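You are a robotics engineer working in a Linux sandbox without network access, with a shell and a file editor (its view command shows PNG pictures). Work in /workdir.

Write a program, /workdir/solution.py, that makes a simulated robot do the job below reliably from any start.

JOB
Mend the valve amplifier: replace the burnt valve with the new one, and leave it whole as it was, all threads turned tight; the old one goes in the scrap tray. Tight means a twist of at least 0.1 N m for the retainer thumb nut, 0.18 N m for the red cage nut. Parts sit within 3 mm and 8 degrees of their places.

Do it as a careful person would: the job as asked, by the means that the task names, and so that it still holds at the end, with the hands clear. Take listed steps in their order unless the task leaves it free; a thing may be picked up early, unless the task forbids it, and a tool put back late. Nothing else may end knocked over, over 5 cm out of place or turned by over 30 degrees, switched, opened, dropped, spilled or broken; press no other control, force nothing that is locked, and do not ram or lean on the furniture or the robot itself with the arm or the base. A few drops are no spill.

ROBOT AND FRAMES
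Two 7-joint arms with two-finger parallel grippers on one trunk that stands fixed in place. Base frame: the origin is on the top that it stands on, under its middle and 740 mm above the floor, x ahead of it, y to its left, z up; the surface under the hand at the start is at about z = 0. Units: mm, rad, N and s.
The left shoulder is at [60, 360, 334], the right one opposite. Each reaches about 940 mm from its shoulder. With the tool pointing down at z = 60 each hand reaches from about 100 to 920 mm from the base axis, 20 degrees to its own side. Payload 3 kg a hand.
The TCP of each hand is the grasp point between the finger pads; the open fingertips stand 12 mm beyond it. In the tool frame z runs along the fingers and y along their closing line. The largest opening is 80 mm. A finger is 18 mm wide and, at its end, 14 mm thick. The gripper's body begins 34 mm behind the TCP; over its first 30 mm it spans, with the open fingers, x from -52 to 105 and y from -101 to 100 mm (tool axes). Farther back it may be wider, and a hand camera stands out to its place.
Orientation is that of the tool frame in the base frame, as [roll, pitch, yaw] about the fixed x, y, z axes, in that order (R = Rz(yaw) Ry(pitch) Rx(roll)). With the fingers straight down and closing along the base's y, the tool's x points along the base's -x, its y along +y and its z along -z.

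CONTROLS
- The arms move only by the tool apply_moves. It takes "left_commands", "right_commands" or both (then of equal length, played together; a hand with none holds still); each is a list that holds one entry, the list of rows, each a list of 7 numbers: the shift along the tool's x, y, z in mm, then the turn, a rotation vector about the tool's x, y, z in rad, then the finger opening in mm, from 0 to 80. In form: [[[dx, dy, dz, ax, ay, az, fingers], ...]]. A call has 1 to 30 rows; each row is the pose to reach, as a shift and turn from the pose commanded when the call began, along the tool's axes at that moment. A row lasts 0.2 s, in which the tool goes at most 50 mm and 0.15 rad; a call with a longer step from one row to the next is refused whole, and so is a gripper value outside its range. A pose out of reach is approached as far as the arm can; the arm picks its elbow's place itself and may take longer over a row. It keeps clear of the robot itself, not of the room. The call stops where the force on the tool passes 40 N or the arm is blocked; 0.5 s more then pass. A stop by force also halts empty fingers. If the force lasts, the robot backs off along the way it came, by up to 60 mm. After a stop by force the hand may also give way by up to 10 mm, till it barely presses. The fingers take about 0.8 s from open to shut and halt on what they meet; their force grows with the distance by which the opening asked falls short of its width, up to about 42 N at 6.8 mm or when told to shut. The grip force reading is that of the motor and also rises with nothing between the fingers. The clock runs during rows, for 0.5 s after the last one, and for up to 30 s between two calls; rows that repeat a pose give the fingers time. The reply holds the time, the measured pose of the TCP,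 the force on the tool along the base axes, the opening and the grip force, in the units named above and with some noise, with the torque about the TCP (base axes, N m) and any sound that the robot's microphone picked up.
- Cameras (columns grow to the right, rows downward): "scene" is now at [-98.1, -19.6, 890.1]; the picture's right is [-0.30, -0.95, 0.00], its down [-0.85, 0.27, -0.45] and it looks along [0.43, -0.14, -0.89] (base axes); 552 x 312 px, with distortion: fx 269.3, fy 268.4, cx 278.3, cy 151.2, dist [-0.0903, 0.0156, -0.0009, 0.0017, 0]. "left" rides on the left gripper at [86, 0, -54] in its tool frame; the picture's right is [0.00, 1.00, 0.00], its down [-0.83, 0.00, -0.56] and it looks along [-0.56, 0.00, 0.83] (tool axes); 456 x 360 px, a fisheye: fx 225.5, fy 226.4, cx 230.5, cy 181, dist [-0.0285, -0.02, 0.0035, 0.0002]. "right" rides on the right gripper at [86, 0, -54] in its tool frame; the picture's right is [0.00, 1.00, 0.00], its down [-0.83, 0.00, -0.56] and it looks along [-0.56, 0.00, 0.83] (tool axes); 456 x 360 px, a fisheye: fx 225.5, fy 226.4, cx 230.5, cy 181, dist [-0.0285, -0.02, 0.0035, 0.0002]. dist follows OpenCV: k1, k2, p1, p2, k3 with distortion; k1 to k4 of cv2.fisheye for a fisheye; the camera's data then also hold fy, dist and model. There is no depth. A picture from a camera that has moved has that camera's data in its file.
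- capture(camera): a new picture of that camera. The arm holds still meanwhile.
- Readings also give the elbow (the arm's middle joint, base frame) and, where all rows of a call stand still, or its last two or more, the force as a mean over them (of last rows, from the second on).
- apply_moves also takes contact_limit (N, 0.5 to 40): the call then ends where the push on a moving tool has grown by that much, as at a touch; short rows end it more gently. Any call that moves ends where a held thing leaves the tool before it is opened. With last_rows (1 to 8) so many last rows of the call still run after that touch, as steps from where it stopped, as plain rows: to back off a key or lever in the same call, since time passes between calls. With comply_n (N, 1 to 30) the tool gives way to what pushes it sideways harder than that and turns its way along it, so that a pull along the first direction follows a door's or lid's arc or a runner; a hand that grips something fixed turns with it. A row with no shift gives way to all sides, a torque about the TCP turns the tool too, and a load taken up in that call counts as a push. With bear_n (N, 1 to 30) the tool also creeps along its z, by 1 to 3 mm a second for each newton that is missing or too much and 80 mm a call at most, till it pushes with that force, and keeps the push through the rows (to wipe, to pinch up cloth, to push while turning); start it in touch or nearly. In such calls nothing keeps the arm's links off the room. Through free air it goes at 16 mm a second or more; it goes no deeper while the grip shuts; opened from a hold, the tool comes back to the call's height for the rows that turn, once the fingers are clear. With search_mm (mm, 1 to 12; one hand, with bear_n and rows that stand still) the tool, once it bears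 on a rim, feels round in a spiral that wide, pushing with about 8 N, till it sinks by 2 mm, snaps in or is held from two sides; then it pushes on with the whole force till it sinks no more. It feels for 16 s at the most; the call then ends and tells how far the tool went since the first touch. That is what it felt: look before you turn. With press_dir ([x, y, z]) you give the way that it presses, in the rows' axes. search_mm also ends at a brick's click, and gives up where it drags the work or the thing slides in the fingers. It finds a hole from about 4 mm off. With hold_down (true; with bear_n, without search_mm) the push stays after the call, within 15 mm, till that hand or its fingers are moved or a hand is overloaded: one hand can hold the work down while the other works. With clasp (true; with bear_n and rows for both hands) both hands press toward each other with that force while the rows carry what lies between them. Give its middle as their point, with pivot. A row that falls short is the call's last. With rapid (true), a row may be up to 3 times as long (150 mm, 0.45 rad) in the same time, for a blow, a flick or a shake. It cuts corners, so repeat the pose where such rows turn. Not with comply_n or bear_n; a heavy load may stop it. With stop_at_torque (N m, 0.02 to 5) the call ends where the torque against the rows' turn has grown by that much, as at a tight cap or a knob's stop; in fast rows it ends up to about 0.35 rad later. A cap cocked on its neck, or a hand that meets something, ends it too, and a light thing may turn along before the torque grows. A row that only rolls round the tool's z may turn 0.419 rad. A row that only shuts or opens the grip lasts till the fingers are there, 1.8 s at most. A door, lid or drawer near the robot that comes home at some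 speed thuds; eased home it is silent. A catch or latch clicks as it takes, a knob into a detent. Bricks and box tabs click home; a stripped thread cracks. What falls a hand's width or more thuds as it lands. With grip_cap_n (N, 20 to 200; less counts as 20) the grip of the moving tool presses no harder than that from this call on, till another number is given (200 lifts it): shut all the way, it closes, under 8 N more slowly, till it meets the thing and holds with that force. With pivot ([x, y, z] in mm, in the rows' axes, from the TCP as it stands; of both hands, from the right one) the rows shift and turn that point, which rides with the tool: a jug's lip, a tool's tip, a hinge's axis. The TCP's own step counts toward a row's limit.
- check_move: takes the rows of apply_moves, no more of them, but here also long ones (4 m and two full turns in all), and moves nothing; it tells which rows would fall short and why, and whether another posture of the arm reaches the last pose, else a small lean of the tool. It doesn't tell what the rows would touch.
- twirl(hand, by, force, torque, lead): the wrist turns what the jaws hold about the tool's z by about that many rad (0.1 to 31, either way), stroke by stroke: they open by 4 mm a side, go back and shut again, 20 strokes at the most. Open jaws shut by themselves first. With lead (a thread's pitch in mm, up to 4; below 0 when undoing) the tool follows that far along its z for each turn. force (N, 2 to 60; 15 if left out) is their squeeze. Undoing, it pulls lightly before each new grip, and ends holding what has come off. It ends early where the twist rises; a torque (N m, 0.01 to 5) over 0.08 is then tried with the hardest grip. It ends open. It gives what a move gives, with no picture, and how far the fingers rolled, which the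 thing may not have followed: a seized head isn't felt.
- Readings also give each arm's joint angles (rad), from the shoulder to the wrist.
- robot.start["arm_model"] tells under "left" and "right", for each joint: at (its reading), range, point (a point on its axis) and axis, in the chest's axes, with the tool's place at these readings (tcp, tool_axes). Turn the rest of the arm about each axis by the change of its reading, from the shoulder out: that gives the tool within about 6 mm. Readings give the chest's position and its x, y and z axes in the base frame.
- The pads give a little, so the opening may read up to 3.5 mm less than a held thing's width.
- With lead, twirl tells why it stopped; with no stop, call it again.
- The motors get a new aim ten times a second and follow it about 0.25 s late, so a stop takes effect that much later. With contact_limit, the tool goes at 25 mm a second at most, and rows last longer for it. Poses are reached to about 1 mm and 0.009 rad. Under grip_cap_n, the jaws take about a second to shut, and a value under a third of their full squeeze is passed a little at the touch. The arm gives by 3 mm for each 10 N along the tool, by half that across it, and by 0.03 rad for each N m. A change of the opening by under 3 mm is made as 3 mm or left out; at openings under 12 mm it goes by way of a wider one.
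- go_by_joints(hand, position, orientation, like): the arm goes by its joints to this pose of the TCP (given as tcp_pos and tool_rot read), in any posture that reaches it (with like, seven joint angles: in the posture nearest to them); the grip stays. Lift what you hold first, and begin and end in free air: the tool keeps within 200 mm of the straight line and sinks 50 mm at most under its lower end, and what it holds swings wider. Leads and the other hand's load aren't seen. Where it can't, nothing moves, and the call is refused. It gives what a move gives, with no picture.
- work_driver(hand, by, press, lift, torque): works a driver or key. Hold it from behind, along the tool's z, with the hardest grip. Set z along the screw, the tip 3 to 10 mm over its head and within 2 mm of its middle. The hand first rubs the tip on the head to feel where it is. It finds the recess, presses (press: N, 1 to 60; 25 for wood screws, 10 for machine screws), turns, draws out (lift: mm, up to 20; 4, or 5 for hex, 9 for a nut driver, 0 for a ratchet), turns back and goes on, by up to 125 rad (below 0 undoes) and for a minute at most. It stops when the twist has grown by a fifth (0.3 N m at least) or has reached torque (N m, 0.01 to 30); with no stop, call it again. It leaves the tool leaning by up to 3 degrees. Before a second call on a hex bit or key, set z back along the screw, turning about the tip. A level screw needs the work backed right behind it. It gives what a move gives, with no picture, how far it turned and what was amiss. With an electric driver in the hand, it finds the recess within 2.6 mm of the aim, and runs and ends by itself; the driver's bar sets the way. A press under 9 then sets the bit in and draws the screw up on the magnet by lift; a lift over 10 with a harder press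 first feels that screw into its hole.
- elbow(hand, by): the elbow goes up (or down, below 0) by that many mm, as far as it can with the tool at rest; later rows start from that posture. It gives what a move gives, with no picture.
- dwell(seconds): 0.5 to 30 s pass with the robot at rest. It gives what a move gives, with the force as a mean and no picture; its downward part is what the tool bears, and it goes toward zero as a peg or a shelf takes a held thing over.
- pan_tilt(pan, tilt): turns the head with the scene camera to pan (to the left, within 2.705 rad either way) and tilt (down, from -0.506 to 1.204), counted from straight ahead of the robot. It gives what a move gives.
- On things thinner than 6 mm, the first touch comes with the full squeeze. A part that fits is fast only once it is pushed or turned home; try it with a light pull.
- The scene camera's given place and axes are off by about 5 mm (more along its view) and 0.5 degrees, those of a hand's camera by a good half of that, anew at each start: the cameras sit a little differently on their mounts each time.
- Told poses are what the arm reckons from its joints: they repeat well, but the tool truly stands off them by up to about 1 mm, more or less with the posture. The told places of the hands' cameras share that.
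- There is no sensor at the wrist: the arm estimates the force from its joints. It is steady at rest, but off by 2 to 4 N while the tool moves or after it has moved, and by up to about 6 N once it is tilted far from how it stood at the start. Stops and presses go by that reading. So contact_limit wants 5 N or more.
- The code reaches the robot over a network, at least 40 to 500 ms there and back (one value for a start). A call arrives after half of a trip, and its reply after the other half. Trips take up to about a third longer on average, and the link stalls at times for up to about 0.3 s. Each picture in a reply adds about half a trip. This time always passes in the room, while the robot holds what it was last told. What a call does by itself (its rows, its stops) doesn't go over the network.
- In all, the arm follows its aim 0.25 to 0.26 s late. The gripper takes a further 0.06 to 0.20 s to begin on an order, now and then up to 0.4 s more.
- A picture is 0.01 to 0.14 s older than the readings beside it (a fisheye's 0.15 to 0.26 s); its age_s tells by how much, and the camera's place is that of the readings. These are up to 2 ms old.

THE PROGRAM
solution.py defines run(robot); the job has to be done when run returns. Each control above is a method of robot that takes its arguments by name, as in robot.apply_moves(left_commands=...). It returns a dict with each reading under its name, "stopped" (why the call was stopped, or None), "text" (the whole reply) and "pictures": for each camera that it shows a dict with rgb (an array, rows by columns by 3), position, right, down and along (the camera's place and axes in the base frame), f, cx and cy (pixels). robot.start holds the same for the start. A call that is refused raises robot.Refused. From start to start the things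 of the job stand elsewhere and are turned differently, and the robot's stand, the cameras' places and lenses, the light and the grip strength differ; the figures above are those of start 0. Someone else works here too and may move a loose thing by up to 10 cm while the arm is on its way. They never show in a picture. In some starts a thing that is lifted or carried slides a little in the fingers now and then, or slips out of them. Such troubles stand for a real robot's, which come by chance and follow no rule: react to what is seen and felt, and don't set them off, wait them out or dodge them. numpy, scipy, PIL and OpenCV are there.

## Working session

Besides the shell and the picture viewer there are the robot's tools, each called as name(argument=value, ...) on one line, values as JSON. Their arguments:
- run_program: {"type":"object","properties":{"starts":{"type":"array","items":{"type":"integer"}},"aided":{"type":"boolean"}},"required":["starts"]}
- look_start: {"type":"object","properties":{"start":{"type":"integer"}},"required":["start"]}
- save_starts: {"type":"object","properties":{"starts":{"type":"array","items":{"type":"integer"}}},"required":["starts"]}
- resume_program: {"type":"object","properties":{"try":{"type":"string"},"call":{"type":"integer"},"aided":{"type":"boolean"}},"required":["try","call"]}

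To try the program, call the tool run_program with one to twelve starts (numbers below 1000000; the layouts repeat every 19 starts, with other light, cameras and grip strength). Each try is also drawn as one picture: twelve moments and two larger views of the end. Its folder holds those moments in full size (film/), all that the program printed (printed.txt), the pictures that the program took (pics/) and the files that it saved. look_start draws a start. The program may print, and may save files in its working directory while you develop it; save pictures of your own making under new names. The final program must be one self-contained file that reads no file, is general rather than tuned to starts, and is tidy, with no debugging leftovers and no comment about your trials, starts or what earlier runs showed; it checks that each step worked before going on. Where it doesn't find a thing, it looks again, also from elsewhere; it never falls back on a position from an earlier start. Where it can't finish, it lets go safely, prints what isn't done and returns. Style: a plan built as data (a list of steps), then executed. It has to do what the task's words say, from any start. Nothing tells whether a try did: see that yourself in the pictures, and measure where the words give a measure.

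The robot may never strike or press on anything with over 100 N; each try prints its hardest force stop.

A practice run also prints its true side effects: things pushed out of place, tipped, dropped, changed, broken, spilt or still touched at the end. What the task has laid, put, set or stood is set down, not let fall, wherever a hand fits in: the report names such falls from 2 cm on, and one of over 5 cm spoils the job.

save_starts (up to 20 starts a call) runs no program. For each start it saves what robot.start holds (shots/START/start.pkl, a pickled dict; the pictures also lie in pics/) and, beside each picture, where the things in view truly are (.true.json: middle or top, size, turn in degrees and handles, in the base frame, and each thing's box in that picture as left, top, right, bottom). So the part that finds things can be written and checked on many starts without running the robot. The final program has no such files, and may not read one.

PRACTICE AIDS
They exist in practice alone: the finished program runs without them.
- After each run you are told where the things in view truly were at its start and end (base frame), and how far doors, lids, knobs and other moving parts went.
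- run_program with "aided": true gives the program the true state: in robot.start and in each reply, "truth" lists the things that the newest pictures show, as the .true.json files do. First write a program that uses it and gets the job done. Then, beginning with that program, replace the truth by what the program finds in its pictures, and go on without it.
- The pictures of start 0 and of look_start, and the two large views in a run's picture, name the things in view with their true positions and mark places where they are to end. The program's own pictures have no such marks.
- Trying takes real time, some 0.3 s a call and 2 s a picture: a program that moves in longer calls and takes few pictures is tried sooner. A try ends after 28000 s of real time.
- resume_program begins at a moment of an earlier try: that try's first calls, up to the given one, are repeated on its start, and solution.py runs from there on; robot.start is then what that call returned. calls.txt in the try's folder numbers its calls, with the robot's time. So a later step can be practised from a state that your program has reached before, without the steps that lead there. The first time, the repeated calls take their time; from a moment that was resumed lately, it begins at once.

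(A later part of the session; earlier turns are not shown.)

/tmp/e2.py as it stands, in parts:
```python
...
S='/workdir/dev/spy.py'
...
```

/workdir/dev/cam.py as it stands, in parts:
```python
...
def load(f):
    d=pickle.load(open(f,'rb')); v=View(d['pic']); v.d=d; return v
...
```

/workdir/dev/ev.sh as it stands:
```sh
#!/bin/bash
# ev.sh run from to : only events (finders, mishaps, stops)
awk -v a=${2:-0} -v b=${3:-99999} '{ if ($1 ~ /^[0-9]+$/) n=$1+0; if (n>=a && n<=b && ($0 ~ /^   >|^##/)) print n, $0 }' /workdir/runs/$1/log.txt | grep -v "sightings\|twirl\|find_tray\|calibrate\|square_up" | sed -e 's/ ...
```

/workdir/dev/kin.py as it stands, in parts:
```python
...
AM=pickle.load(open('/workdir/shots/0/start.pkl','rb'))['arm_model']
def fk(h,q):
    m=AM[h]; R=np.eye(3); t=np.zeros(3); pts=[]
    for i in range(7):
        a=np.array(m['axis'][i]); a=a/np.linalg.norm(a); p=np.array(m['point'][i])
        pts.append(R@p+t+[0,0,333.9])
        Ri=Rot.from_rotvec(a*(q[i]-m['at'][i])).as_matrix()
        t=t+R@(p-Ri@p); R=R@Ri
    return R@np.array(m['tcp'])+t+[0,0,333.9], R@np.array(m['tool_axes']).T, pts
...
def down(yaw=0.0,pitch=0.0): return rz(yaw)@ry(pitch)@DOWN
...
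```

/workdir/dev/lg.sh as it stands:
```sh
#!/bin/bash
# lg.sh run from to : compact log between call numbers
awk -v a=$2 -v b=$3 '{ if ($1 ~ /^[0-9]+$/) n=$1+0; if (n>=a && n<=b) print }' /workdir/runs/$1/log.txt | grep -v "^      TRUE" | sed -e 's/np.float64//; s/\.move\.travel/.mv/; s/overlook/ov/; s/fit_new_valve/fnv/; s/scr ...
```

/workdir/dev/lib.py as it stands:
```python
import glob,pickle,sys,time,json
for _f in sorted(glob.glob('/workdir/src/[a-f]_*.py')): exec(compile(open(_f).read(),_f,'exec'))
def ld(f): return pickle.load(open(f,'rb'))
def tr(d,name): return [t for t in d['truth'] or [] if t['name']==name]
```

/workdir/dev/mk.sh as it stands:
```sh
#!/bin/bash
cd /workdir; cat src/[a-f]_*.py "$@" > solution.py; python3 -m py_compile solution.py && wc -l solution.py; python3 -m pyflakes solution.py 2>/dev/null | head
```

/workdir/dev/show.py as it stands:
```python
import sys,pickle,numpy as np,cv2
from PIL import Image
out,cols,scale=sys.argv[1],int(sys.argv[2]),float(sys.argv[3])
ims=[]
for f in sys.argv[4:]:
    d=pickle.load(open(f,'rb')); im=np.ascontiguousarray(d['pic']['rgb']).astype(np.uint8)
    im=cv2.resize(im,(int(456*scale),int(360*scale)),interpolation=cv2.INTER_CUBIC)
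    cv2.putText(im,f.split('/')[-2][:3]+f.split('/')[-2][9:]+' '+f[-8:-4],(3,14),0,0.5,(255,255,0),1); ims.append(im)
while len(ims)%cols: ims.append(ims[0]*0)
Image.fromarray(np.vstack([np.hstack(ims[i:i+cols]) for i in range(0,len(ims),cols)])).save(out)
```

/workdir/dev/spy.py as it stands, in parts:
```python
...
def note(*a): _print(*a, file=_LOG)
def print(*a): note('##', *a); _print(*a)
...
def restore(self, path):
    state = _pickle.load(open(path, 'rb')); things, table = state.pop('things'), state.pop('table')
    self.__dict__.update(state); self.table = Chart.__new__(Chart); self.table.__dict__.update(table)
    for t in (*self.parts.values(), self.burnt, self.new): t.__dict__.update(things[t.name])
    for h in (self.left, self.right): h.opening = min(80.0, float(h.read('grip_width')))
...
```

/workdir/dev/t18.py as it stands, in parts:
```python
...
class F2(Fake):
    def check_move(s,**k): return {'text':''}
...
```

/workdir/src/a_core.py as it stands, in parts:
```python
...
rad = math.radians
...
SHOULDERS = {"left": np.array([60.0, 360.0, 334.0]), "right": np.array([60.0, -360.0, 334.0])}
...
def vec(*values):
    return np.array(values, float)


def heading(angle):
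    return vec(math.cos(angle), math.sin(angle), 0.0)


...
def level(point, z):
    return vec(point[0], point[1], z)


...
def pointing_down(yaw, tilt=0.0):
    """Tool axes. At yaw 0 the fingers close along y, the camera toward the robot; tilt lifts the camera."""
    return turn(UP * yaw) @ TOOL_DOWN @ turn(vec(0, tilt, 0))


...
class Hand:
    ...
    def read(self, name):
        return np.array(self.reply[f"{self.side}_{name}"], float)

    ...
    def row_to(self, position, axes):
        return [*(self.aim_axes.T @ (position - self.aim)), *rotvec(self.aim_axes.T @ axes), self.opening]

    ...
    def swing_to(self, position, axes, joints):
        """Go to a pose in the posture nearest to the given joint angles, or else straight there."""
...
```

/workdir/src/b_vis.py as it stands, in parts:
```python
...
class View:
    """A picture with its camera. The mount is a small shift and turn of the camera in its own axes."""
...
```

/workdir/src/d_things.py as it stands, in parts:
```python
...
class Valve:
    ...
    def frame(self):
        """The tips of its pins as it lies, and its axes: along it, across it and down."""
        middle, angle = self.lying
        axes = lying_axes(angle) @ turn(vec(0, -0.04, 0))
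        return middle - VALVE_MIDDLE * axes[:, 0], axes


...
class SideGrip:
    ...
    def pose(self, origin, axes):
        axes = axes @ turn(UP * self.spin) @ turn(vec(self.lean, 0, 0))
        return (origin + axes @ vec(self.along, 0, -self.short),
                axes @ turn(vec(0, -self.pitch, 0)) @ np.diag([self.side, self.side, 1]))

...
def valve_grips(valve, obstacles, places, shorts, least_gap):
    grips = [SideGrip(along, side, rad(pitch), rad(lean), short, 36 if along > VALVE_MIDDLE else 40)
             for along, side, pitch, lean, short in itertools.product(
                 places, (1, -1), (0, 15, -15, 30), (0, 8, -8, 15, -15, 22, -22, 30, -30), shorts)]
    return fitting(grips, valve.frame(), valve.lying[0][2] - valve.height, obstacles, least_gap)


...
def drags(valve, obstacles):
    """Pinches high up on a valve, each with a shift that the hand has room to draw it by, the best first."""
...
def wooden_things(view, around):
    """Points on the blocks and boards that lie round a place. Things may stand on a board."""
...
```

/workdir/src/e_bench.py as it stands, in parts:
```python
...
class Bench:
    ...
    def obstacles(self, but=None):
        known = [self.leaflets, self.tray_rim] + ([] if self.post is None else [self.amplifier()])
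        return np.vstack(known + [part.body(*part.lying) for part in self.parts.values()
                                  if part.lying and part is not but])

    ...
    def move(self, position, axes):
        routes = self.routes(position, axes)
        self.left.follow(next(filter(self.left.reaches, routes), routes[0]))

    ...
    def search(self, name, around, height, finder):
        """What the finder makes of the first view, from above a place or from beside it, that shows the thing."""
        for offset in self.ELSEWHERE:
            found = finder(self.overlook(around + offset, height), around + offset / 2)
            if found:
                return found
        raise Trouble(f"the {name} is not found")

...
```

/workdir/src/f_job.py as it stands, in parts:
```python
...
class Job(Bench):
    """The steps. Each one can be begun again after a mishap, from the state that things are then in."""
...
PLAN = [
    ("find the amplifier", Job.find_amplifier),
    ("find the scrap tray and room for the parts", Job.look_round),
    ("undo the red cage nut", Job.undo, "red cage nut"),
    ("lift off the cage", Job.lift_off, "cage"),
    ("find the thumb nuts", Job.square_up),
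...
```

```bash
cd /workdir; dev/ev.sh 024_start23 288 450; grep "PIC" runs/024_start23/log.txt | awk '$1>287 && $1<1175 {printf "%s:%s%s%s ", $1,$5,$6,$7}'; echo; L=$(grep "PIC" runs/024_start23/log.txt | awk '($1>1155 && $1<1172)||($1>895&&$1<910) {printf "runs/024_start23/c%04d.pkl ", $1}'); python3 dev/show.py dev/o.png 3 1.0 $L
```

```text
297 find_loose ('new valve' 150 (0.28) [254.0 -420.6 15.0] 89 'ground' 0.0)
421 find_loose ('new valve' 18 (0.2) [257.1 -428.6 15.0] 93 'ground' 0.0)
421 telltale 0.01
421 find_loose ('new valve' 150 (0.25) [211.3 -132.9 15.0] -3 'ground' 0.0)
437 find_loose ('new valve' 150 (0.36) [252.5 10.6 15.0] 271 'ground' 0.0)
446 find_loose ('new valve' 18 (0.35) [250.9 11.4 15.0] 270 'ground' 0.0)
446 telltale 0.1
446 find_loose ('new valve' 150 (0.33) [253.3 43.4 15.0] 86 'ground' 0.0)
291:[300.0,-217.0,385.0] 294:[300.0,-317.0,386.0] 297:[324.0,-267.0,386.0] 340:[324.0,-267.0,386.0] 385:[267.0,-393.0,385.0] 421:[252.0,-419.0,436.0] 425:[179.0,-47.0,384.0] 434:[179.0,-147.0,384.0] 437:[203.0,-98.0,384.0] 440:[233.0,52.0,213.0] 443:[233.0,-30.0,213.0] 446:[254.0,11.0,213.0] 449:[234.0,85.0,213.0] 452:[234.0,3.0,213.0] 455:[255.0,44.0,213.0] 458:[277.0,243.0,382.0] 461:[276.0,143.0,383.0] 464:[301.0,194.0,383.0] 467:[279.0,133.0,213.0] 470:[278.0,51.0,273.0] 473:[300.0,92.0,213.0] 476:[367.0,133.0,213.0] 479:[367.0,50.0,274.0] 482:[388.0,91.0,274.0] 510:[220.0,-386.0,515.0] 559:[220.0,-386.0,515.0] 574:[245.0,-437.0,446.0] 601:[275.0,-517.0,346.0] 650:[275.0,-517.0,346.0] 699:[275.0,-517.0,346.0] 726:[308.0,-518.0,346.0] 775:[308.0,-518.0,346.0] 824:[308.0,-518.0,346.0] 828:[475.0,435.0,382.0] 831:[475.0,334.0,383.0] 834:[500.0,384.0,382.0] 837:[384.0,306.0,212.0] 840:[384.0,222.0,213.0] 843:[405.0,263.0,213.0] 846:[331.0,313.0,212.0] 849:[330.0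,231.0,213.0] 852:[351.0,272.0,212.0] 858:[300.0,-217.0,385.0] 861:[299.0,-316.0,385.0] 864:[324.0,-266.0,385.0] 873:[153.0,-72.0,213.0] 880:[153.0,-155.0,214.0] 886:[173.0,-114.0,214.0] 900:[159.0,-71.0,215.0] 906:[159.0,-154.0,215.0] 909:[181.0,-112.0,214.0] 982:[181.0,-112.0,214.0] 1055:[181.0,-112.0,214.0] 1128:[181.0,-112.0,214.0] 1131:[214.0,14.0,260.0] 1134:[214.0,-69.0,260.0] 1137:[235.0,-28.0,260.0] 1140:[206.0,-5.0,282.0] 1143:[205.0,-87.0,282.0] 1146:[226.0,-46.0,282.0] 1149:[167.0,13.0,385.0] 1152:[167.0,-87.0,385.0] 1155:[192.0,-37.0,385.0] 1158:[192.0,-68.0,222.0] 1164:[192.0,-151.0,223.0] 1169:[213.0,-109.0,222.0] 
```

View /workdir/dev/o.png

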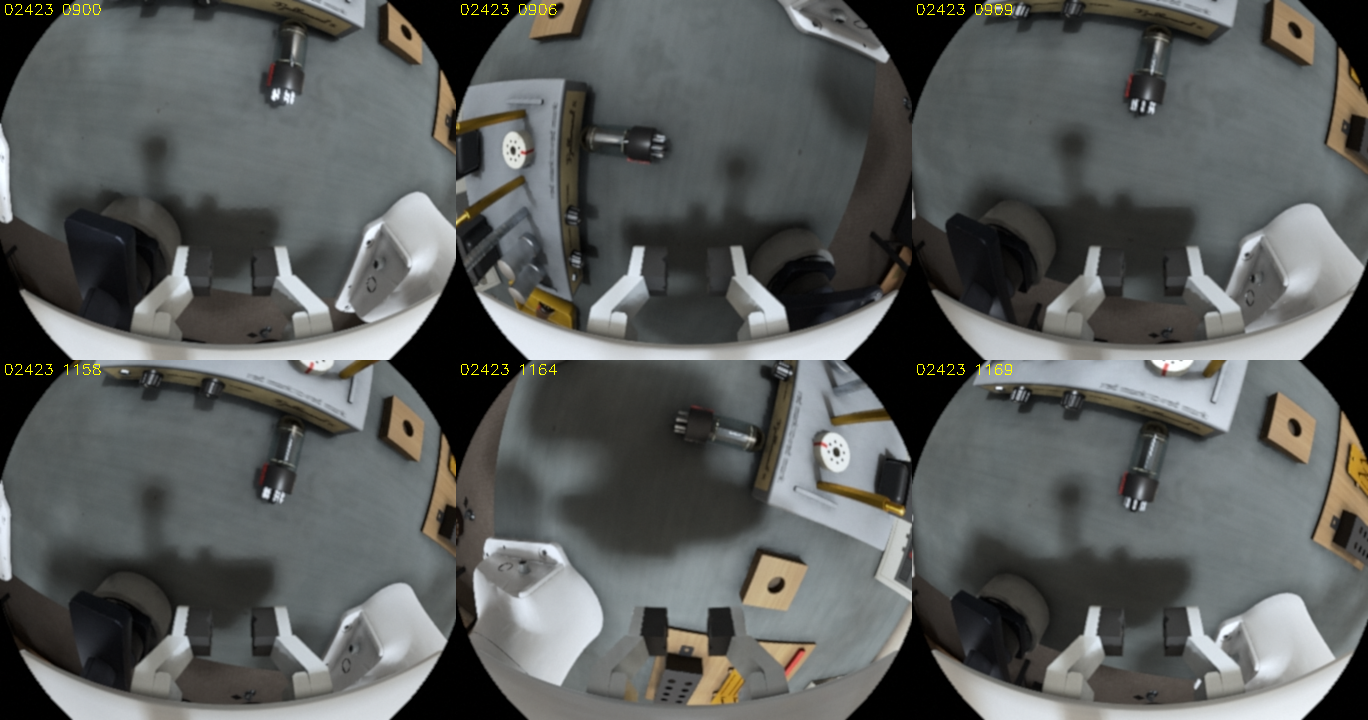

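```bash
cd /workdir; dev/ev.sh 024_start37 284 400; grep CHECK runs/024_start37/log.txt | awk '$1>284 && $1<380' | grep -i "draw_out\|pick_up.test" | sed 's/.*CHECK left hand would fall short//' | cut -c1-130 | head -14; grep PROBE runs/021_start37/log.txt; grep CHECK runs/024_start23/log.txt | awk '$1>910 && $1<982' | sed 's/.*CHECK left hand would fall short: [^(]*(//; s/; short.*//' | sort | uniq -c;  L=$(grep "PIC" runs/024_start37/log.txt | awk '($1>284) {printf "runs/024_start37/c%04d.pkl\n", $1}' | head -6); python3 dev/show.py dev/o.png 3 1.0 $L
```

```text
284 find_loose ('burnt valve' 18 (0.42) [285.0 236.6 21.0] 42 'ground' 6.0)
284 telltale 0.14
318 find_loose ('new valve' 150 (0.48) [186.7 -249.8 15.0] 73 'ground' 0.0)
388 find_loose ('new valve' 18 (0.5) [187.1 -249.6 15.0] 72 'ground' 0.0)
388 telltale 0.14
PROBE -18 [ 187. -250.] 0 169- 200- 229- 259+ 294+ 328+
PROBE -18 [ 187. -250.] 45 169- 208- 242- 275+ 312+ 349+
PROBE -18 [ 187. -250.] 90 169- 196- 224- 252- 286- 319+
PROBE -18 [ 150. -180.] 0 202- 222+ 244+ 268+ 297+ 327+
PROBE -18 [ 150. -180.] 45 202- 239+ 272+ 305+ 341+ 377+
PROBE -18 [ 150. -180.] 90 202- 237+ 269+ 301+ 337+ 372+
PROBE -108 [ 187. -250.] 0 169+ 200+ 229+ 259+ 294+ 328+
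PROBE -108 [ 187. -250.] 45 169+ 208+ 242+ 275+ 312+ 349+
PROBE -108 [ 187. -250.] 90 169+ 196+ 224+ 252+ 286+ 319+
PROBE -108 [ 150. -180.] 0 202+ 222+ 244+ 268+ 297+ 327+
PROBE -108 [ 150. -180.] 45 202+ 239+ 272+ 305+ 341+ 377+
PROBE -108 [ 150. -180.] 90 202+ 237+ 269+ 301+ 337+ 372+
PROBE -198 [ 187. -250.] 0 169- 200- 229- 259+ 294+ 328+
PROBE -198 [ 187. -250.] 45 169- 208- 242- 275+ 312+ 349+
PROBE -198 [ 187. -250.] 90 169- 196- 224- 252- 286- 319+
PROBE -198 [ 150. -180.] 0 202- 222- 244+ 268+ 297+ 327+
PROBE -198 [ 150. -180.] 45 202- 239+ 272+ 305+ 341+ 377+
PROBE -198 [ 150. -180.] 90 202- 237+ 269+ 301+ 337+ 372+
     50 row 1: the arm would meet the other arm
     21 row 2: the arm would meet the other arm
```

View /workdir/dev/o.png

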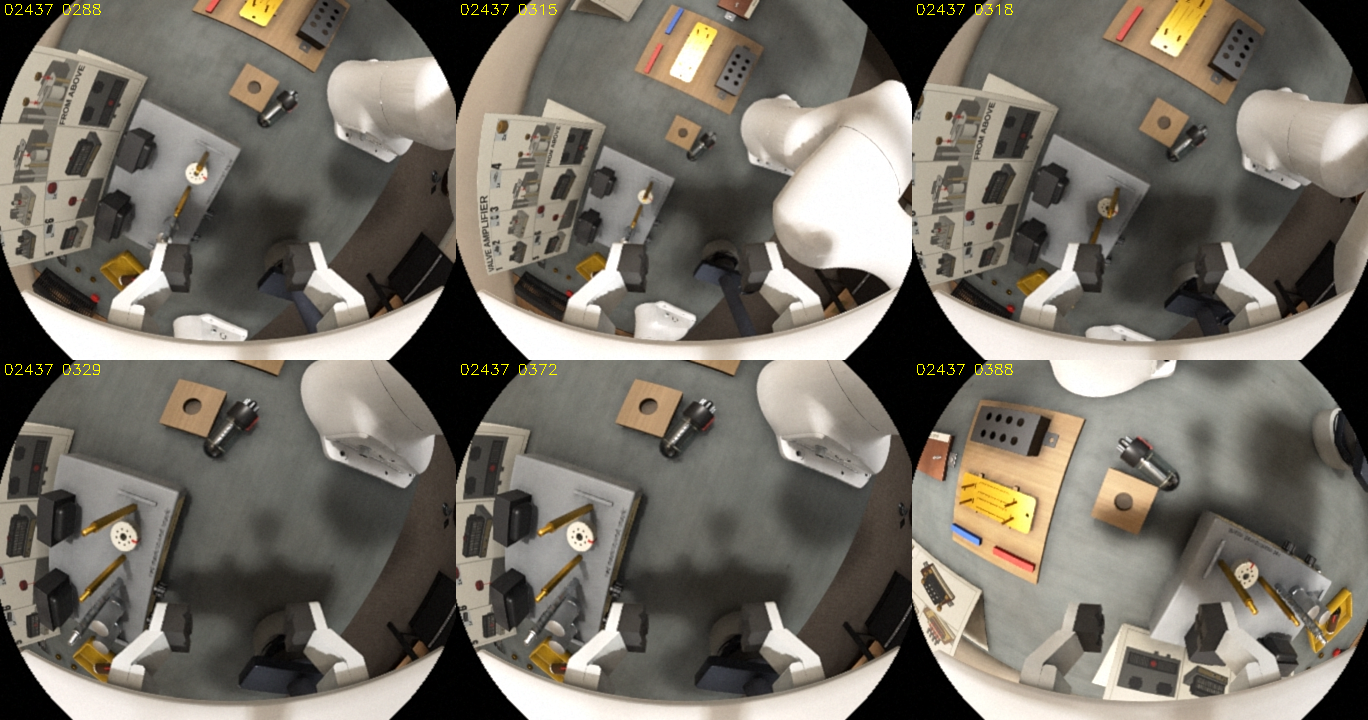

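```bash
cd /workdir; grep CHECK runs/024_start37/log.txt | awk '$1>388 && $1<440' | sed 's/fit_new_valve.pick_up.//; s/CHECK left hand would fall short//; s/the arm would meet the other arm/OTHER/' | cut -c1-150 | head -24; dev/lg.sh 024_start37 386 388 | head -3; python3 - <<'E'
exec(open('dev/lib.py').read())
d=ld('runs/024_start37/c0388.pkl'); S=ld('runs/024_start37/s0284.pkl')
class R: start={'left_tcp_pos':[0,0,0],'left_tool_rot':[0,0,0],'right_tcp_pos':[0,0,0],'right_tool_rot':[0,0,0]}
J=Job(R()); th=S.pop('things'); S.pop('table'); J.__dict__.update(S)
for t in (*J.parts.values(), J.burnt, J.new): t.__dict__.update(th[t.name])
J.new.lying=vec(187.1,-249.6,15),rad(72)
obs=np.vstack([J.obstacles(),wooden_things(View(d['pic'],d['mount']),J.new.lying[0])])
f=lambda g:(g.along,g.side,round(math.degrees(g.pitch)),round(math.degrees(g.lean)),round(float(g.short),1),round(g.bite,2))
print([f(g) for g in valve_grips(J.new,obs,(55,50,60,65),(0,),2.5)])
seen=[]
for p,s in drags(J.new,obs):
    if f(p) not in seen and p.side==1 and p.lean>=-0.01: seen.append(f(p)); pos,ax=p.pose(*J.new.frame()); print(f(p),np.round(s[:2]),np.round(pos),round(np.linalg.norm(pos-280*ax[:,2]-SHOULDERS['right'])))
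    if len(seen)>12: break
E
```

```text
389 _keep_state.draw_out.test.way_to.reaches : row 6, 7, 8, 9, 10 (row 6: OTHER; short by 13.0 mm and 0.279 rad; no clear posture reaches the last pos
390 _keep_state.draw_out.test.way_to.reaches : row 6, 7, 8, 9, 10 (row 6: OTHER; short by 13.0 mm and 0.262 rad; no clear posture reaches the last pos
391 _keep_state.draw_out.test.way_to.reaches : row 6, 7, 8, 9, 10 (row 6: OTHER; short by 13.0 mm and 0.262 rad; no clear posture reaches the last pos
392 _keep_state.draw_out.test.way_to.reaches : row 6, 7, 8, 9, 10 (row 6: OTHER; short by 3.0 mm and 0.07 rad; no clear posture reaches the last pose 
393 _keep_state.draw_out.test.way_to.reaches : row 6, 7, 8, 9, 10 (row 6: OTHER; short by 3.0 mm and 0.07 rad; no clear posture reaches the last pose 
394 _keep_state.draw_out.test.way_to.reaches : row 6, 7, 8, 9, 10 (row 6: OTHER; short by 4.0 mm and 0.07 rad; no clear posture reaches the last pose 
395 _keep_state.draw_out.test.way_to.reaches : row 5, 6, 7, 8, 9, 10 (row 5: OTHER; short by 5.0 mm and 0.122 rad; no clear posture reaches the last p
396 _keep_state.draw_out.test.way_to.reaches : row 5, 6, 7, 8, 9, 10 (row 5: OTHER; short by 5.0 mm and 0.122 rad; no clear posture reaches the last p
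397 _keep_state.draw_out.test.way_to.reaches : row 5, 6, 7, 8, 9, 10 (row 5: OTHER; short by 5.0 mm and 0.105 rad; no clear posture reaches the last p
398 _keep_state.draw_out.test.way_to.reaches : row 7, 8, 9, 10 (row 7: OTHER; short by 10.0 mm and 0.209 rad; no clear posture reaches the last pose f
399 _keep_state.draw_out.test.way_to.reaches : row 7, 8, 9, 10 (row 7: OTHER; short by 9.0 mm and 0.192 rad; no clear posture reaches the last pose fr
400 _keep_state.draw_out.test.way_to.reaches : row 7, 8, 9, 10 (row 7: OTHER; short by 11.0 mm and 0.227 rad; no clear posture reaches the last pose f
401 _keep_state.draw_out.test.way_to.reaches : row 6, 7, 8, 9, 10 (row 6: OTHER; short by 10.0 mm and 0.279 rad; another posture of the arm reaches th
402 _keep_state.draw_out.test.way_to.reaches : row 6, 7, 8, 9, 10 (row 6: OTHER; short by 12.0 mm and 0.314 rad; another posture of the arm reaches th
403 _keep_state.draw_out.test.way_to.reaches : row 6, 7, 8, 9, 10 (row 6: OTHER; short by 8.0 mm and 0.209 rad; another posture of the arm reaches the
404 _keep_state.draw_out.test.way_to.reaches : row 6, 7, 8, 9, 10 (row 6: OTHER; short by 3.0 mm and 0.07 rad; another posture of the arm reaches the 
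405 _keep_state.draw_out.test.way_to.reaches : row 6, 7, 8, 9, 10 (row 6: OTHER; short by 4.0 mm and 0.105 rad; another posture of the arm reaches the
406 _keep_state.draw_out.test.way_to.reaches : row 7, 8, 9, 10 (row 7: OTHER; short by 15.0 mm and 0.384 rad; another posture of the arm reaches the l
407 _keep_state.draw_out.test.way_to.reaches : row 7, 8 (row 7: OTHER; short by 3.0 mm and 0.07 rad; another posture of the arm reaches the last pose)
408 _keep_state.draw_out.test.way_to.reaches : row 7, 8 (row 7: OTHER; short by 3.0 mm and 0.052 rad; another posture of the arm reaches the last pose
409 _keep_state.draw_out.test.way_to.reaches : row 7, 8 (row 7: OTHER; short by 3.0 mm and 0.07 rad; another posture of the arm reaches the last pose)
410 _keep_state.draw_out.test.way_to.reaches : row 7, 8, 9, 10 (row 7: OTHER; short by 8.0 mm and 0.227 rad; another posture of the arm reaches the la
411 _keep_state.draw_out.test.way_to.reaches : row 7, 8, 9, 10 (row 7: OTHER; short by 9.0 mm and 0.244 rad; another posture of the arm reaches the la
412 _keep_state.draw_out.test.way_to.reaches : row 7, 8, 9, 10 (row 7: OTHER; short by 7.0 mm and 0.192 rad; another posture of the arm reaches the la
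386 t530 _keep_state.fnv.pick_up.lv.seek.examine.views_round.ov.move_to_first L [201.0 -186.7 199.5] yaw -106 tilt 11 F [-0.8 5.5 1.3] Tz -0.05 w 43.9 0.0   
387 t534 _keep_state.fnv.pick_up.lv.seek.examine.views_round.ov.move_to_first L [252.8 -224.2 199.9] yaw 22 tilt 15 F [-2.3 2.8 -1.0] Tz -0.04 w 43.9 0.1   
388 _keep_state.fnv.pick_up.lv.seek.examine.views_round.ov PIC left [189.0 -250.0 275.0]
[]
(23, 1, 0, 0, 19.5, 0.88) [-43.  14.] [ 181. -267.   35.] 163
(23, 1, -15, 0, 22.0, 0.86) [-43.  14.] [ 181. -267.   38.] 110
```

```bash
cd /workdir; cat dev/kin.py | head -50
```

```text
import pickle, numpy as np, math
from scipy.spatial.transform import Rotation as Rot
from scipy.optimize import least_squares
AM=pickle.load(open('/workdir/shots/0/start.pkl','rb'))['arm_model']
def fk(h,q):
    m=AM[h]; R=np.eye(3); t=np.zeros(3); pts=[]
    for i in range(7):
        a=np.array(m['axis'][i]); a=a/np.linalg.norm(a); p=np.array(m['point'][i])
        pts.append(R@p+t+[0,0,333.9])
        Ri=Rot.from_rotvec(a*(q[i]-m['at'][i])).as_matrix()
        t=t+R@(p-Ri@p); R=R@Ri
    return R@np.array(m['tcp'])+t+[0,0,333.9], R@np.array(m['tool_axes']).T, pts
def ik(h,p,R,q0,w=0.002):
    rg=np.array(AM[h]['range']); q0=np.clip(q0,rg[:,0]+.01,rg[:,1]-.01)
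    def f(q):
        a,b,_=fk(h,q); return np.r_[(a-p)/300,Rot.from_matrix(R.T@b).as_rotvec(),w*(q-q0)]
    r=least_squares(f,q0,bounds=(rg[:,0],rg[:,1])); return r.x, np.linalg.norm(r.fun[:6])
def rz(a): return Rot.from_rotvec([0,0,a]).as_matrix()
def ry(a): return Rot.from_rotvec([0,a,0]).as_matrix()
def rx(a): return Rot.from_rotvec([a,0,0]).as_matrix()
DOWN = np.diag([-1.0, 1.0, -1.0]); D=math.radians
def down(yaw=0.0,pitch=0.0): return rz(yaw)@ry(pitch)@DOWN
def guess(h,p,yaw):
    s=1 if h=='left' else -1
    az=math.atan2(p[1]-360*s,p[0]-60)
    return np.array([-s*az,0,0,2.3,0,0.8,s*(yaw-az)])
```

```bash
cd /workdir; python3 - <<'E'
exec(open('dev/kin.py').read())
print(np.round(AM['right']['range'],2).tolist())
for P in ((300,-600,400),(280,-640,420)):
  for q1 in (-0.22,0.3,0.6,0.9,1.2):
    rg=np.array(AM['right']['range'])
    def f(q):
        a,b,_=fk('right',q); return np.r_[(a-np.array(P))/300,Rot.from_matrix(down(0).T@b).as_rotvec(),q[0]-q1]
    r=least_squares(f,np.array([q1,-0.8,-0.44-(q1+0.22),2.5,-0.5,1.36,-0.48]),bounds=(rg[:,0],rg[:,1]))
    print(P,np.round(r.x,2).tolist(),round(np.linalg.norm(r.fun),4),'elbow',np.round(fk('right',r.x)[2][3]))
E
```

```text
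[[-2.86, 2.86], [-1.73, 1.73], [-2.86, 2.86], [0.1, 3.04], [-2.86, 2.86], [-0.58, 3.12], [-3.65, 2.08]]
(300, -600, 400) [-0.22, -0.79, -0.44, 2.53, -0.32, 1.36, -0.48] 0.0 elbow [-115. -357.  610.]
(300, -600, 400) [0.3, -1.07, -0.76, 2.49, -0.65, 1.58, -0.13] 0.0 elbow [-161. -488.  538.]
(300, -600, 400) [0.6, -1.35, -0.83, 2.45, -0.84, 1.82, 0.09] 0.0 elbow [-150. -578.  458.]
(300, -600, 400) [0.9, -1.66, -0.8, 2.4, -1.0, 2.13, 0.3] 0.0 elbow [ -93. -647.  365.]
(300, -600, 400) [1.15, -1.73, -0.73, 2.3, -1.04, 2.34, 0.44] 0.1076 elbow [ -22. -676.  345.]
(280, -640, 420) [-0.22, -0.77, -0.52, 2.44, -0.36, 1.41, -0.55] 0.0 elbow [-113. -364.  611.]
(280, -640, 420) [0.3, -1.09, -0.8, 2.39, -0.69, 1.65, -0.21] 0.0 elbow [-164. -491.  532.]
(280, -640, 420) [0.6, -1.38, -0.83, 2.35, -0.88, 1.91, 0.01] 0.0 elbow [-153. -580.  449.]
(280, -640, 420) [0.9, -1.67, -0.76, 2.31, -1.03, 2.22, 0.21] 0.0 elbow [ -95. -646.  361.]
(280, -640, 420) [1.15, -1.73, -0.67, 2.19, -1.07, 2.43, 0.34] 0.1138 elbow [ -26. -675.  348.]
```

```bash
cd /workdir; cat > dev/x5.py <<'E'
def probe(self):
    restore(self,'/workdir/runs/024_start37/s0284.pkl'); h=self.left; out=[]
    self.move(vec(380,-60,330),pointing_down(rad(-90)))
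    for q in ([-0.22,-0.79,-0.44,2.53,-0.32,1.36,-0.48],[0.3,-1.07,-0.76,2.49,-0.65,1.58,-0.13],[0.6,-1.35,-0.83,2.45,-0.84,1.82,0.09]):
        self.right.swing_to(*self.RIGHT_REST[:2],q); note('Q',self.right.read('joint angles'))
        for d in (15,41,70):
          for z in (35,140,250,330):
            line=[]
            for yaw in (0,-45,-90,-135,-180,-225):
                axes=pointing_down(rad(yaw)); R=np.arange(350,99,-10)
                rows=[h.row_to(level(SHOULDERS['right']+r*heading(rad(d)),z),axes) for r in R]
                t=self.robot.r.check_move(left_commands=[[[float(v) for v in r] for r in rows]])['text']
                m=_re.search(r'\(row (\d+): ([^;]*)',t)
                r=R[int(m[1])-1] if m else 90
                line.append('%d%s'%(r,'' if not m or 'other arm' in m[2] else '*')); out.append((q[0],d,z,yaw,r,m and m[2]))
            note('PROBE',q[0],d,z,' '.join(line))
    _pickle.dump(out,open('probe.pkl','wb'))
PLAN[:]=[('probe',probe)]
E
dev/mk.sh dev/spy.py dev/x5.py
```

```text
1911 solution.py
```

resume_program(try="024_start37", call=284, aided=true)

```text
start 37: the program ran to its end; ended at 519 s after 221 calls; force stops 0; side effects: none; picture: runs/025_start37/film.png
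truly, at the start (base frame, mm): valve cage middle [254.0, -38.0, 107.0], turned -90.0 degrees; new valve middle [187.0, -248.0, 15.0], turned -11.0 degrees; red cage nut middle [254.0, -38.0, 170.0], turned -90.0 degrees; burnt valve middle [254.0, -103.0, 96.0], turned -90.0 degrees; scrap top [291.0, 238.0, 4.0], turned -118.0 degrees; leaflet middle [505.0, 12.0, 133.0], turned -90.0 degrees; red bar magnet middle [371.0, -383.0, 13.0], turned -90.0 degrees; blue bar magnet middle [371.0, -487.0, 13.0], turned -90.0 degrees; brass base plate middle [298.0, -435.0, 31.0], turned -90.0 degrees; leaflet middle [570.0, -660.0, 133.0], turned -90.0 degrees; valve amplifier middle [299.0, -40.0, 87.0], turned -90.0 degrees; cover board middle [281.0, -435.0, 8.0], turned -90.0 degrees
truly, at the end (base frame, mm): valve retainer middle [517.0, 349.0, 5.0], turned -90.0 degrees; valve cage middle [486.0, 503.0, 55.0], turned 0.0 degrees; new valve middle [187.0, -248.0, 15.0], turned -11.0 degrees; retainer thumb nut middle [451.0, 347.0, 7.0], turned -68.0 degrees; retainer thumb nut middle [396.0, 347.0, 7.0], turned 159.0 degrees; red cage nut middle [381.0, 437.0, 9.0], turned -130.0 degrees; burnt valve middle [283.0, 235.0, 19.0], turned -48.0 degrees; scrap top [291.0, 238.0, 4.0], turned -118.0 degrees; leaflet middle [510.0, 12.0, 133.0], turned -91.0 degrees; valve amplifier middle [298.0, -40.0, 87.0], turned -90.0 degrees; valve amplifier tone knob middle [203.0, -35.0, 32.0], turned to 0.0 degrees (shut 0.0, open 300.0); valve amplifier volume knob middle [203.0, 22.0, 32.0], turned to 0.0 degrees (shut 0.0, open 300.0); valve holding block middle [238.0, -258.0, 11.0], turned -91.0 degrees; blue bar magnet middle [371.0, -487.0, 13.0], turned -90.0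 degrees; leaflet middle [570.0, -660.0, 133.0], turned -90.0 degrees; brass base plate middle [298.0, -435.0, 31.0], turned -90.0 degrees
truly, parts that move: valve amplifier tone knob turns from 0 (shut) to 300 (open) degrees: 0 at the start, 0 to 0 on the way, 0 at the end; valve amplifier volume knob turns from 0 (shut) to 300 (open) degrees: 0 at the start, 0 to 0 on the way, 0 at the end
The amplifier is mended.
```

```bash
cd /workdir; grep "^PROBE\|^Q\|Error\|REFUSED" runs/025_start37/log.txt
```

```text
Q [-0.234 -0.784 -0.435  2.529 -0.309  1.358 -0.483]
PROBE -0.22 15 35 200* 180 190* 160 150 180*
PROBE -0.22 15 140 190 190 180 170 170 170
PROBE -0.22 15 250 180 160 180 150 130 150
PROBE -0.22 15 330 160 140 170 150 120 120
PROBE -0.22 41 35 170* 200* 170* 150* 160* 200*
PROBE -0.22 41 140 150 160 150 150 150 160
PROBE -0.22 41 250 210 200 200 160 160 200
PROBE -0.22 41 330 200 200 200 150 160 200
PROBE -0.22 70 35 190* 190* 160 160 190* 190*
PROBE -0.22 70 140 180 180 180 180 180 180
PROBE -0.22 70 250 220 240 190 190 230 240
PROBE -0.22 70 330 220 230 190 190 220 240
Q [ 0.332 -1.096 -0.773  2.482 -0.672  1.599 -0.113]
PROBE 0.3 15 35 200* 180* 190* 150* 150* 180*
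PROBE 0.3 15 140 160 150 170 120 120 160
PROBE 0.3 15 250 160 160 150 120 120 160
PROBE 0.3 15 330 130 140 140 100 90 140
PROBE 0.3 41 35 170* 200* 170* 150* 160* 200*
PROBE 0.3 41 140 130* 160 140 110 140 160
PROBE 0.3 41 250 160 160 160 120 130 160
PROBE 0.3 41 330 150 150 150 110 110 150
PROBE 0.3 70 35 190* 190* 150* 150* 190* 190*
PROBE 0.3 70 140 160 150 140 140 160 150
PROBE 0.3 70 250 160 210 160 150 170 200
PROBE 0.3 70 330 160 200 160 140 160 200
Q [ 0.541 -1.29  -0.827  2.456 -0.808  1.768  0.042]
PROBE 0.6 15 35 200* 180* 190* 150* 150* 180*
PROBE 0.6 15 140 160 160 160 120 140 150
PROBE 0.6 15 250 170 170 160 130 130 170
PROBE 0.6 15 330 130 150 140 100 100 150
PROBE 0.6 41 35 170* 200* 170* 150* 160* 200*
PROBE 0.6 41 140 120 160 130 120 120 160
PROBE 0.6 41 250 150 160 140 110 140 160
PROBE 0.6 41 330 130 140 140 100 110 140
PROBE 0.6 70 35 190* 190* 150* 150* 190* 190*
PROBE 0.6 70 140 160 150 120 120 160 150
PROBE 0.6 70 250 150 190 150 130 160 180
PROBE 0.6 70 330 140 180 140 120 140 180
```

```bash
cd /workdir; dev/lg.sh 024_start23 905 914 330 | sed 's/_keep_state.fnv.pick_up.lv.seek.//'; grep -o "^[0-9]* .*PIC\|('leaflet', \[5[0-9][0-9].0, -\?[0-9][0-9]\?.0[^)]*)" runs/024_start37/log.txt | awk '/PIC/{n=$1;w=$2} /leaflet/{ if ($0!=p) print n,w,$0; p=$0}' | head
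```

```text
905 t984 examine.views_round.ov.move_to_first L [146.7 -87.2 140.2] yaw 101 tilt 15 F [1.0 -1.3 -0.1] Tz -0.1 w 17.9 0.0   
906 examine.views_round.ov PIC left [159.0 -154.0 215.0]
908 t990 examine.views_round.ov.move_to_first L [113.5 -130.7 139.8] yaw -166 tilt 15 F [0.1 1.2 0.3] Tz -0.2 w 17.9 0.0   
909 examine.views_round.ov PIC left [181.0 -112.0 214.0]
   > find_loose ('new valve' 18 (0.33) [200.9 -112.5 15.0] 183 'aspect' 0 'ground' 0.0)
   > telltale 0.09
910 views_round.ov.move_to_first.way_to.reaches CHECK left hand would fall short: row 1 2 3 4 5 6 7 8 9 (row 1: the arm would meet the other arm; short by 46.0 mm and 0.0 rad; another posture of the arm rea
911 views_round.ov.move_to_first.way_to.reaches CHECK left hand would fall short: row 1 2 3 4 5 6 7 8 9 (row 1: the arm would meet the other arm; short by 46.0 mm and 0.0 rad; another posture of the arm rea
912 views_round.ov.move_to_first.way_to.reaches CHECK left hand would fall short: row 1 2 3 4 5 6 7 8 9 (row 1: the arm would meet the other arm; short by 46.0 mm and 0.0 rad; another posture of the arm rea
913 views_round.ov.move_to_first.way_to.reaches CHECK left hand would fall short: row 1 2 3 4 (row 1: the arm would meet the other arm; short by 9.0 mm and 0.0 rad; another posture of the arm reaches the last po
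914 views_round.ov.move_to_first.way_to.reaches CHECK left hand would fall short: row 1 2 3 4 (row 1: the arm would meet the other arm; short by 9.0 mm and 0.0 rad; another posture of the arm reaches the last po
4 _keep_state.find_amplifier.overlook ('leaflet', [505.0, 12.0, 133.0], -90, 0)
4 _keep_state.find_amplifier.overlook ('leaflet', [570.0, -660.0, 133.0], -90, 0)
7 _keep_state.find_amplifier ('leaflet', [505.0, 12.0, 133.0], -90, 0)
7 _keep_state.find_amplifier ('leaflet', [570.0, -660.0, 133.0], -90, 0)
10 _keep_state.find_amplifier ('leaflet', [505.0, 12.0, 133.0], -90, 0)
10 _keep_state.find_amplifier ('leaflet', [570.0, -660.0, 133.0], -90, 0)
13 _keep_state.find_amplifier ('leaflet', [505.0, 12.0, 133.0], -90, 0)
16 _keep_state.find_amplifier ('leaflet', [570.0, -660.0, 133.0], -90, 0)
19 _keep_state.find_amplifier ('leaflet', [505.0, 12.0, 133.0], -90, 0)
19 _keep_state.find_amplifier ('leaflet', [570.0, -660.0, 133.0], -90, 0)
```

```bash
cd /workdir; cat > dev/mv.py <<'E'
"""mv.py runs... : when do the bystanders (leaflet, block, amplifier) move"""
import sys,glob,pickle,numpy as np
for run in sorted(sum([glob.glob('runs/'+a+'*') for a in sys.argv[1:]],[])):
    last={}; out=[]; prev=0
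    for f in sorted(glob.glob(run+'/c*.pkl')):
        d=pickle.load(open(f,'rb')); n=int(f[-8:-4])
        for t in d['truth'] or []:
            if 'centre' in t and 'yaw' in t and t['name'] in('leaflet','valve holding block','valve amplifier','scrap tray','cover board'):
                k=t['name']+('2' if t['name']=='leaflet' and t['centre'][1]<-400 else ''); c=np.array(t['centre'])
                if k in last and (np.linalg.norm(c-last[k][0])>2.5): out.append(f"{k} {np.round(c-last[k][0]).astype(int).tolist()} {last[k][1]}-{n}"); last[k]=c,n
                elif k in last: last[k]=last[k][0],n
                else: last[k]=c,n
    print(run[5:],'; '.join(out))
E
python3 dev/mv.py 024 022 020
```

```text
020_start21 
020_start23 
020_start25 
020_start27 
020_start28 
020_start30 
020_start32 valve amplifier [-4, 2, 0] 850-866; valve holding block [-3, 1, 0] 850-866
020_start37 
022_start23 
022_start26 
022_start27 
022_start28 
022_start31 
022_start32 
022_start34 
022_start37 leaflet [8, -1, 0] 242-260
024_start23 
024_start26 
024_start28 
024_start34 
024_start37 leaflet [5, 0, 0] 240-256
```

```bash
cd /workdir; dev/lg.sh 024_start37 238 256 170 | sed 's/_keep_state.//'; python3 - <<'E'
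exec(open('dev/lib.py').read())
S=ld('runs/024_start37/s0284.pkl'); L=S['leaflets']; print(S['post'],S['yaw']); F=L[L[:,2]<3]; print(len(F)); 
for y in range(-300,320,40):
    m=F[(F[:,1]>=y)&(F[:,1]<y+40)]; print(y, np.round(m[:,0].min()) if len(m) else None,end='; ')
E
```

```text
238 t418 undo.locate.glance_at.ov.move_to_first L [450.0 401.9 119.1] yaw 53 tilt 12 F [1.0 0.6 0.0] Tz -0.14 w 28.1 0.0   
239 t420 undo.locate.glance_at.ov.move_to_first L [450.1 416.3 119.5] yaw 90 tilt 15 F [-1.5 2.3 0.9] Tz -0.17 w 28.1 0.1   
240 undo.locate.glance_at.ov PIC left [451.0 347.0 194.0]
   > sightings ('inner thumb nut' [[452.5 346.9 13.5]])
STEP 240 undo inner thumb nut True
242 t425 lift_off.move L [293.8 3.8 203.3] yaw -52 tilt 3 F [-0.4 1.4 -0.5] Tz -0.17 w 47.9 0.1   
243 t427 lift_off.move L [253.1 -104.1 195.2] yaw -90 F [1.0 3.7 -1.5] Tz -0.11 w 47.9 0.0   
244 t428 lift_off.close_on.settle L [253.1 -104.0 195.2] yaw -90 F [1.1 3.2 -0.1] Tz -0.12 w 47.9 0.0   
245 t430 lift_off.close_on.settle L [254.3 -104.2 194.8] yaw -90 F [0.0 3.3 1.5] Tz -0.03 w 47.9 0.1   
246 t433 lift_off.close_on.feel L [254.0 -104.0 148.1] yaw -90 F [-0.1 1.9 -0.4] Tz -0.12 w 47.9 0.1 CL8  
247 t435 lift_off.close_on.grip.fingers L [253.7 -103.9 148.0] yaw -90 F [0.1 2.0 -0.3] Tz -0.07 w 35.0 42.4 cap200  
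248 t437 lift_off.lift L [254.0 -104.2 188.1] yaw -90 F [0.7 1.4 -0.9] Tz -0.21 w 35.0 42.8   
250 t443 lift_off.park.move_to_first L [516.7 347.4 39.0] yaw -90 F [-1.6 2.5 0.6] Tz -0.09 w 35.0 42.3   
251 t446 lift_off.park.feel L [517.0 347.6 14.0] yaw -90 F [0.4 0.0 3.6] Tz -0.14 w 35.0 42.8 CL8  
      TEXT left joints allow a turn about the tool's z of: [2.967 -4.538] | the left forearm leant on something up to 7 N
252 t446 lift_off.park.release.fingers L [516.5 347.7 12.0] yaw -90 F [0.2 2.0 1.6] Tz 0.01 w 48.2 0.1   
253 t447 lift_off.park.release.back_off L [516.8 347.7 26.2] yaw -90 F [2.1 2.4 -0.3] Tz -0.01 w 48.2 0.1   
255 t452 lift_off.locate.glance_at.ov.move_to_first L [446.3 346.2 145.7] yaw -179 tilt 15 F [-1.0 3.1 -1.6] Tz -0.18 w 48.2 0.1   
256 lift_off.locate.glance_at.ov PIC left [516.0 347.0 221.0]
   > sightings ('retainer' [([517.7 347.7 3.0] -90.0)])
STEP 256 lift_off retainer True
[253.55508938 -39.12523022   0.        ] 0.007546874546040749
158
-300 None; -260 None; -220 422.0; -180 422.0; -140 494.0; -100 494.0; -60 434.0; -20 446.0; 20 434.0; 60 446.0; 100 422.0; 140 422.0; 180 422.0; 220 None; 260 None; 300 None; 
```

```bash
cd /workdir; grep -B1 "leant\|struck\|bumped" runs/01[4-9]*/log.txt runs/02*/log.txt | grep -v "^--" | sed 's/_keep_state.//; s/.*turn about the tool.s z of: \[[^]]*\] |/    /' | cut -c1-170; python3 - <<'E'
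import pickle
L=pickle.load(open('/workdir/dev/layouts.pkl','rb'))
for k in sorted(L):
    N,_,T=L[k]; lf=T['leaflet']; print(k,[round(N[0]),round(N[1])],[round(lf['centre'][0]-N[0]),round(lf['centre'][1]-N[1])],lf['yaw'],end=' | ')
print(L[0][2]['leaflet'])
E
```

```text
runs/014_start0/log.txt-620 t1302 put_back.take.locate.overlook.move.travel L [645.0, 461.4, 277.8] yaw -0 tilt 15 F [-0.7, 3.3, -0.4] Tz 0.34 w 72.1 0.1   
     the left wrist leant on something, up to 15 N
runs/015_start2/log.txt-297 t553 lift_off.locate.overlook.move.travel L [641.8, 557.1, 277.5] yaw 0 tilt 13 F [1.9, 0.5, 1.1] Tz 0.14 w 72.0 0.1  STOP stopped in row 10 (
     the left wrist leant on something, up to 173 N | hardest press of base, trunk or arm so far: 166 N | stops so far: 2, the hardest at 40 N | stopped in row 10 (left h
runs/022_start37/log.txt-254 t448 lift_off.park.feel L [521.9, 345.2, 13.4] yaw -90 tilt 0 F [0.4, 2.3, 2.1] Tz -0.04 w 35.3 42.5 {'contact_limit': 8} STOP stopped in row
     the left forearm leant on something, up to 12 N | stopped in row 11 (left hand): the force on the tool changed by as much as was asked; the commanded pose now lies o
runs/024_start37/log.txt-251 t446 lift_off.park.feel L [517.0, 347.6, 14.0] yaw -90 tilt 0 F [0.4, 0.0, 3.6] Tz -0.14 w 35.0 42.8 {'contact_limit': 8}  
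     the left forearm leant on something, up to 7 N
0 [304, -88] [295, -66] -87.0 | 1 [254, 112] [263, 1] -94.0 | 2 [304, 12] [314, 107] -91.0 | 3 [304, -88] [282, -9] -99.0 | 4 [304, -38] [286, 41] -87.0 | 5 [254, 12] [261, -25] -90.0 | 6 [304, -38] [276, -70] -86.0 | 7 [254, -38] [307, 40] -93.0 | 8 [304, 62] [309, -44] -89.0 | 9 [304, 12] [275, -53] -97.0 | 10 [304, 12] [277, -43] -95.0 | 11 [254, -38] [295, 65] -86.0 | 12 [304, 12] [286, -58] -84.0 | 13 [254, 112] [298, 111] -91.0 | 14 [254, -38] [280, -93] -91.0 | 15 [304, 12] [276, -61] -92.0 | 16 [254, 62] [269, -91] -93.0 | 17 [304, -88] [271, 57] -86.0 | 18 [254, -38] [251, 50] -90.0 | {'name': 'leaflet', 'centre': [599.0, -154.0, 133.0], 'size': [420.0, 193.0, 265.0], 'yaw': -87.0, 'tilt': 0, 'foot_top_z': [0.0, 265.0], 'box': [1, 55, 234, 256]}
```

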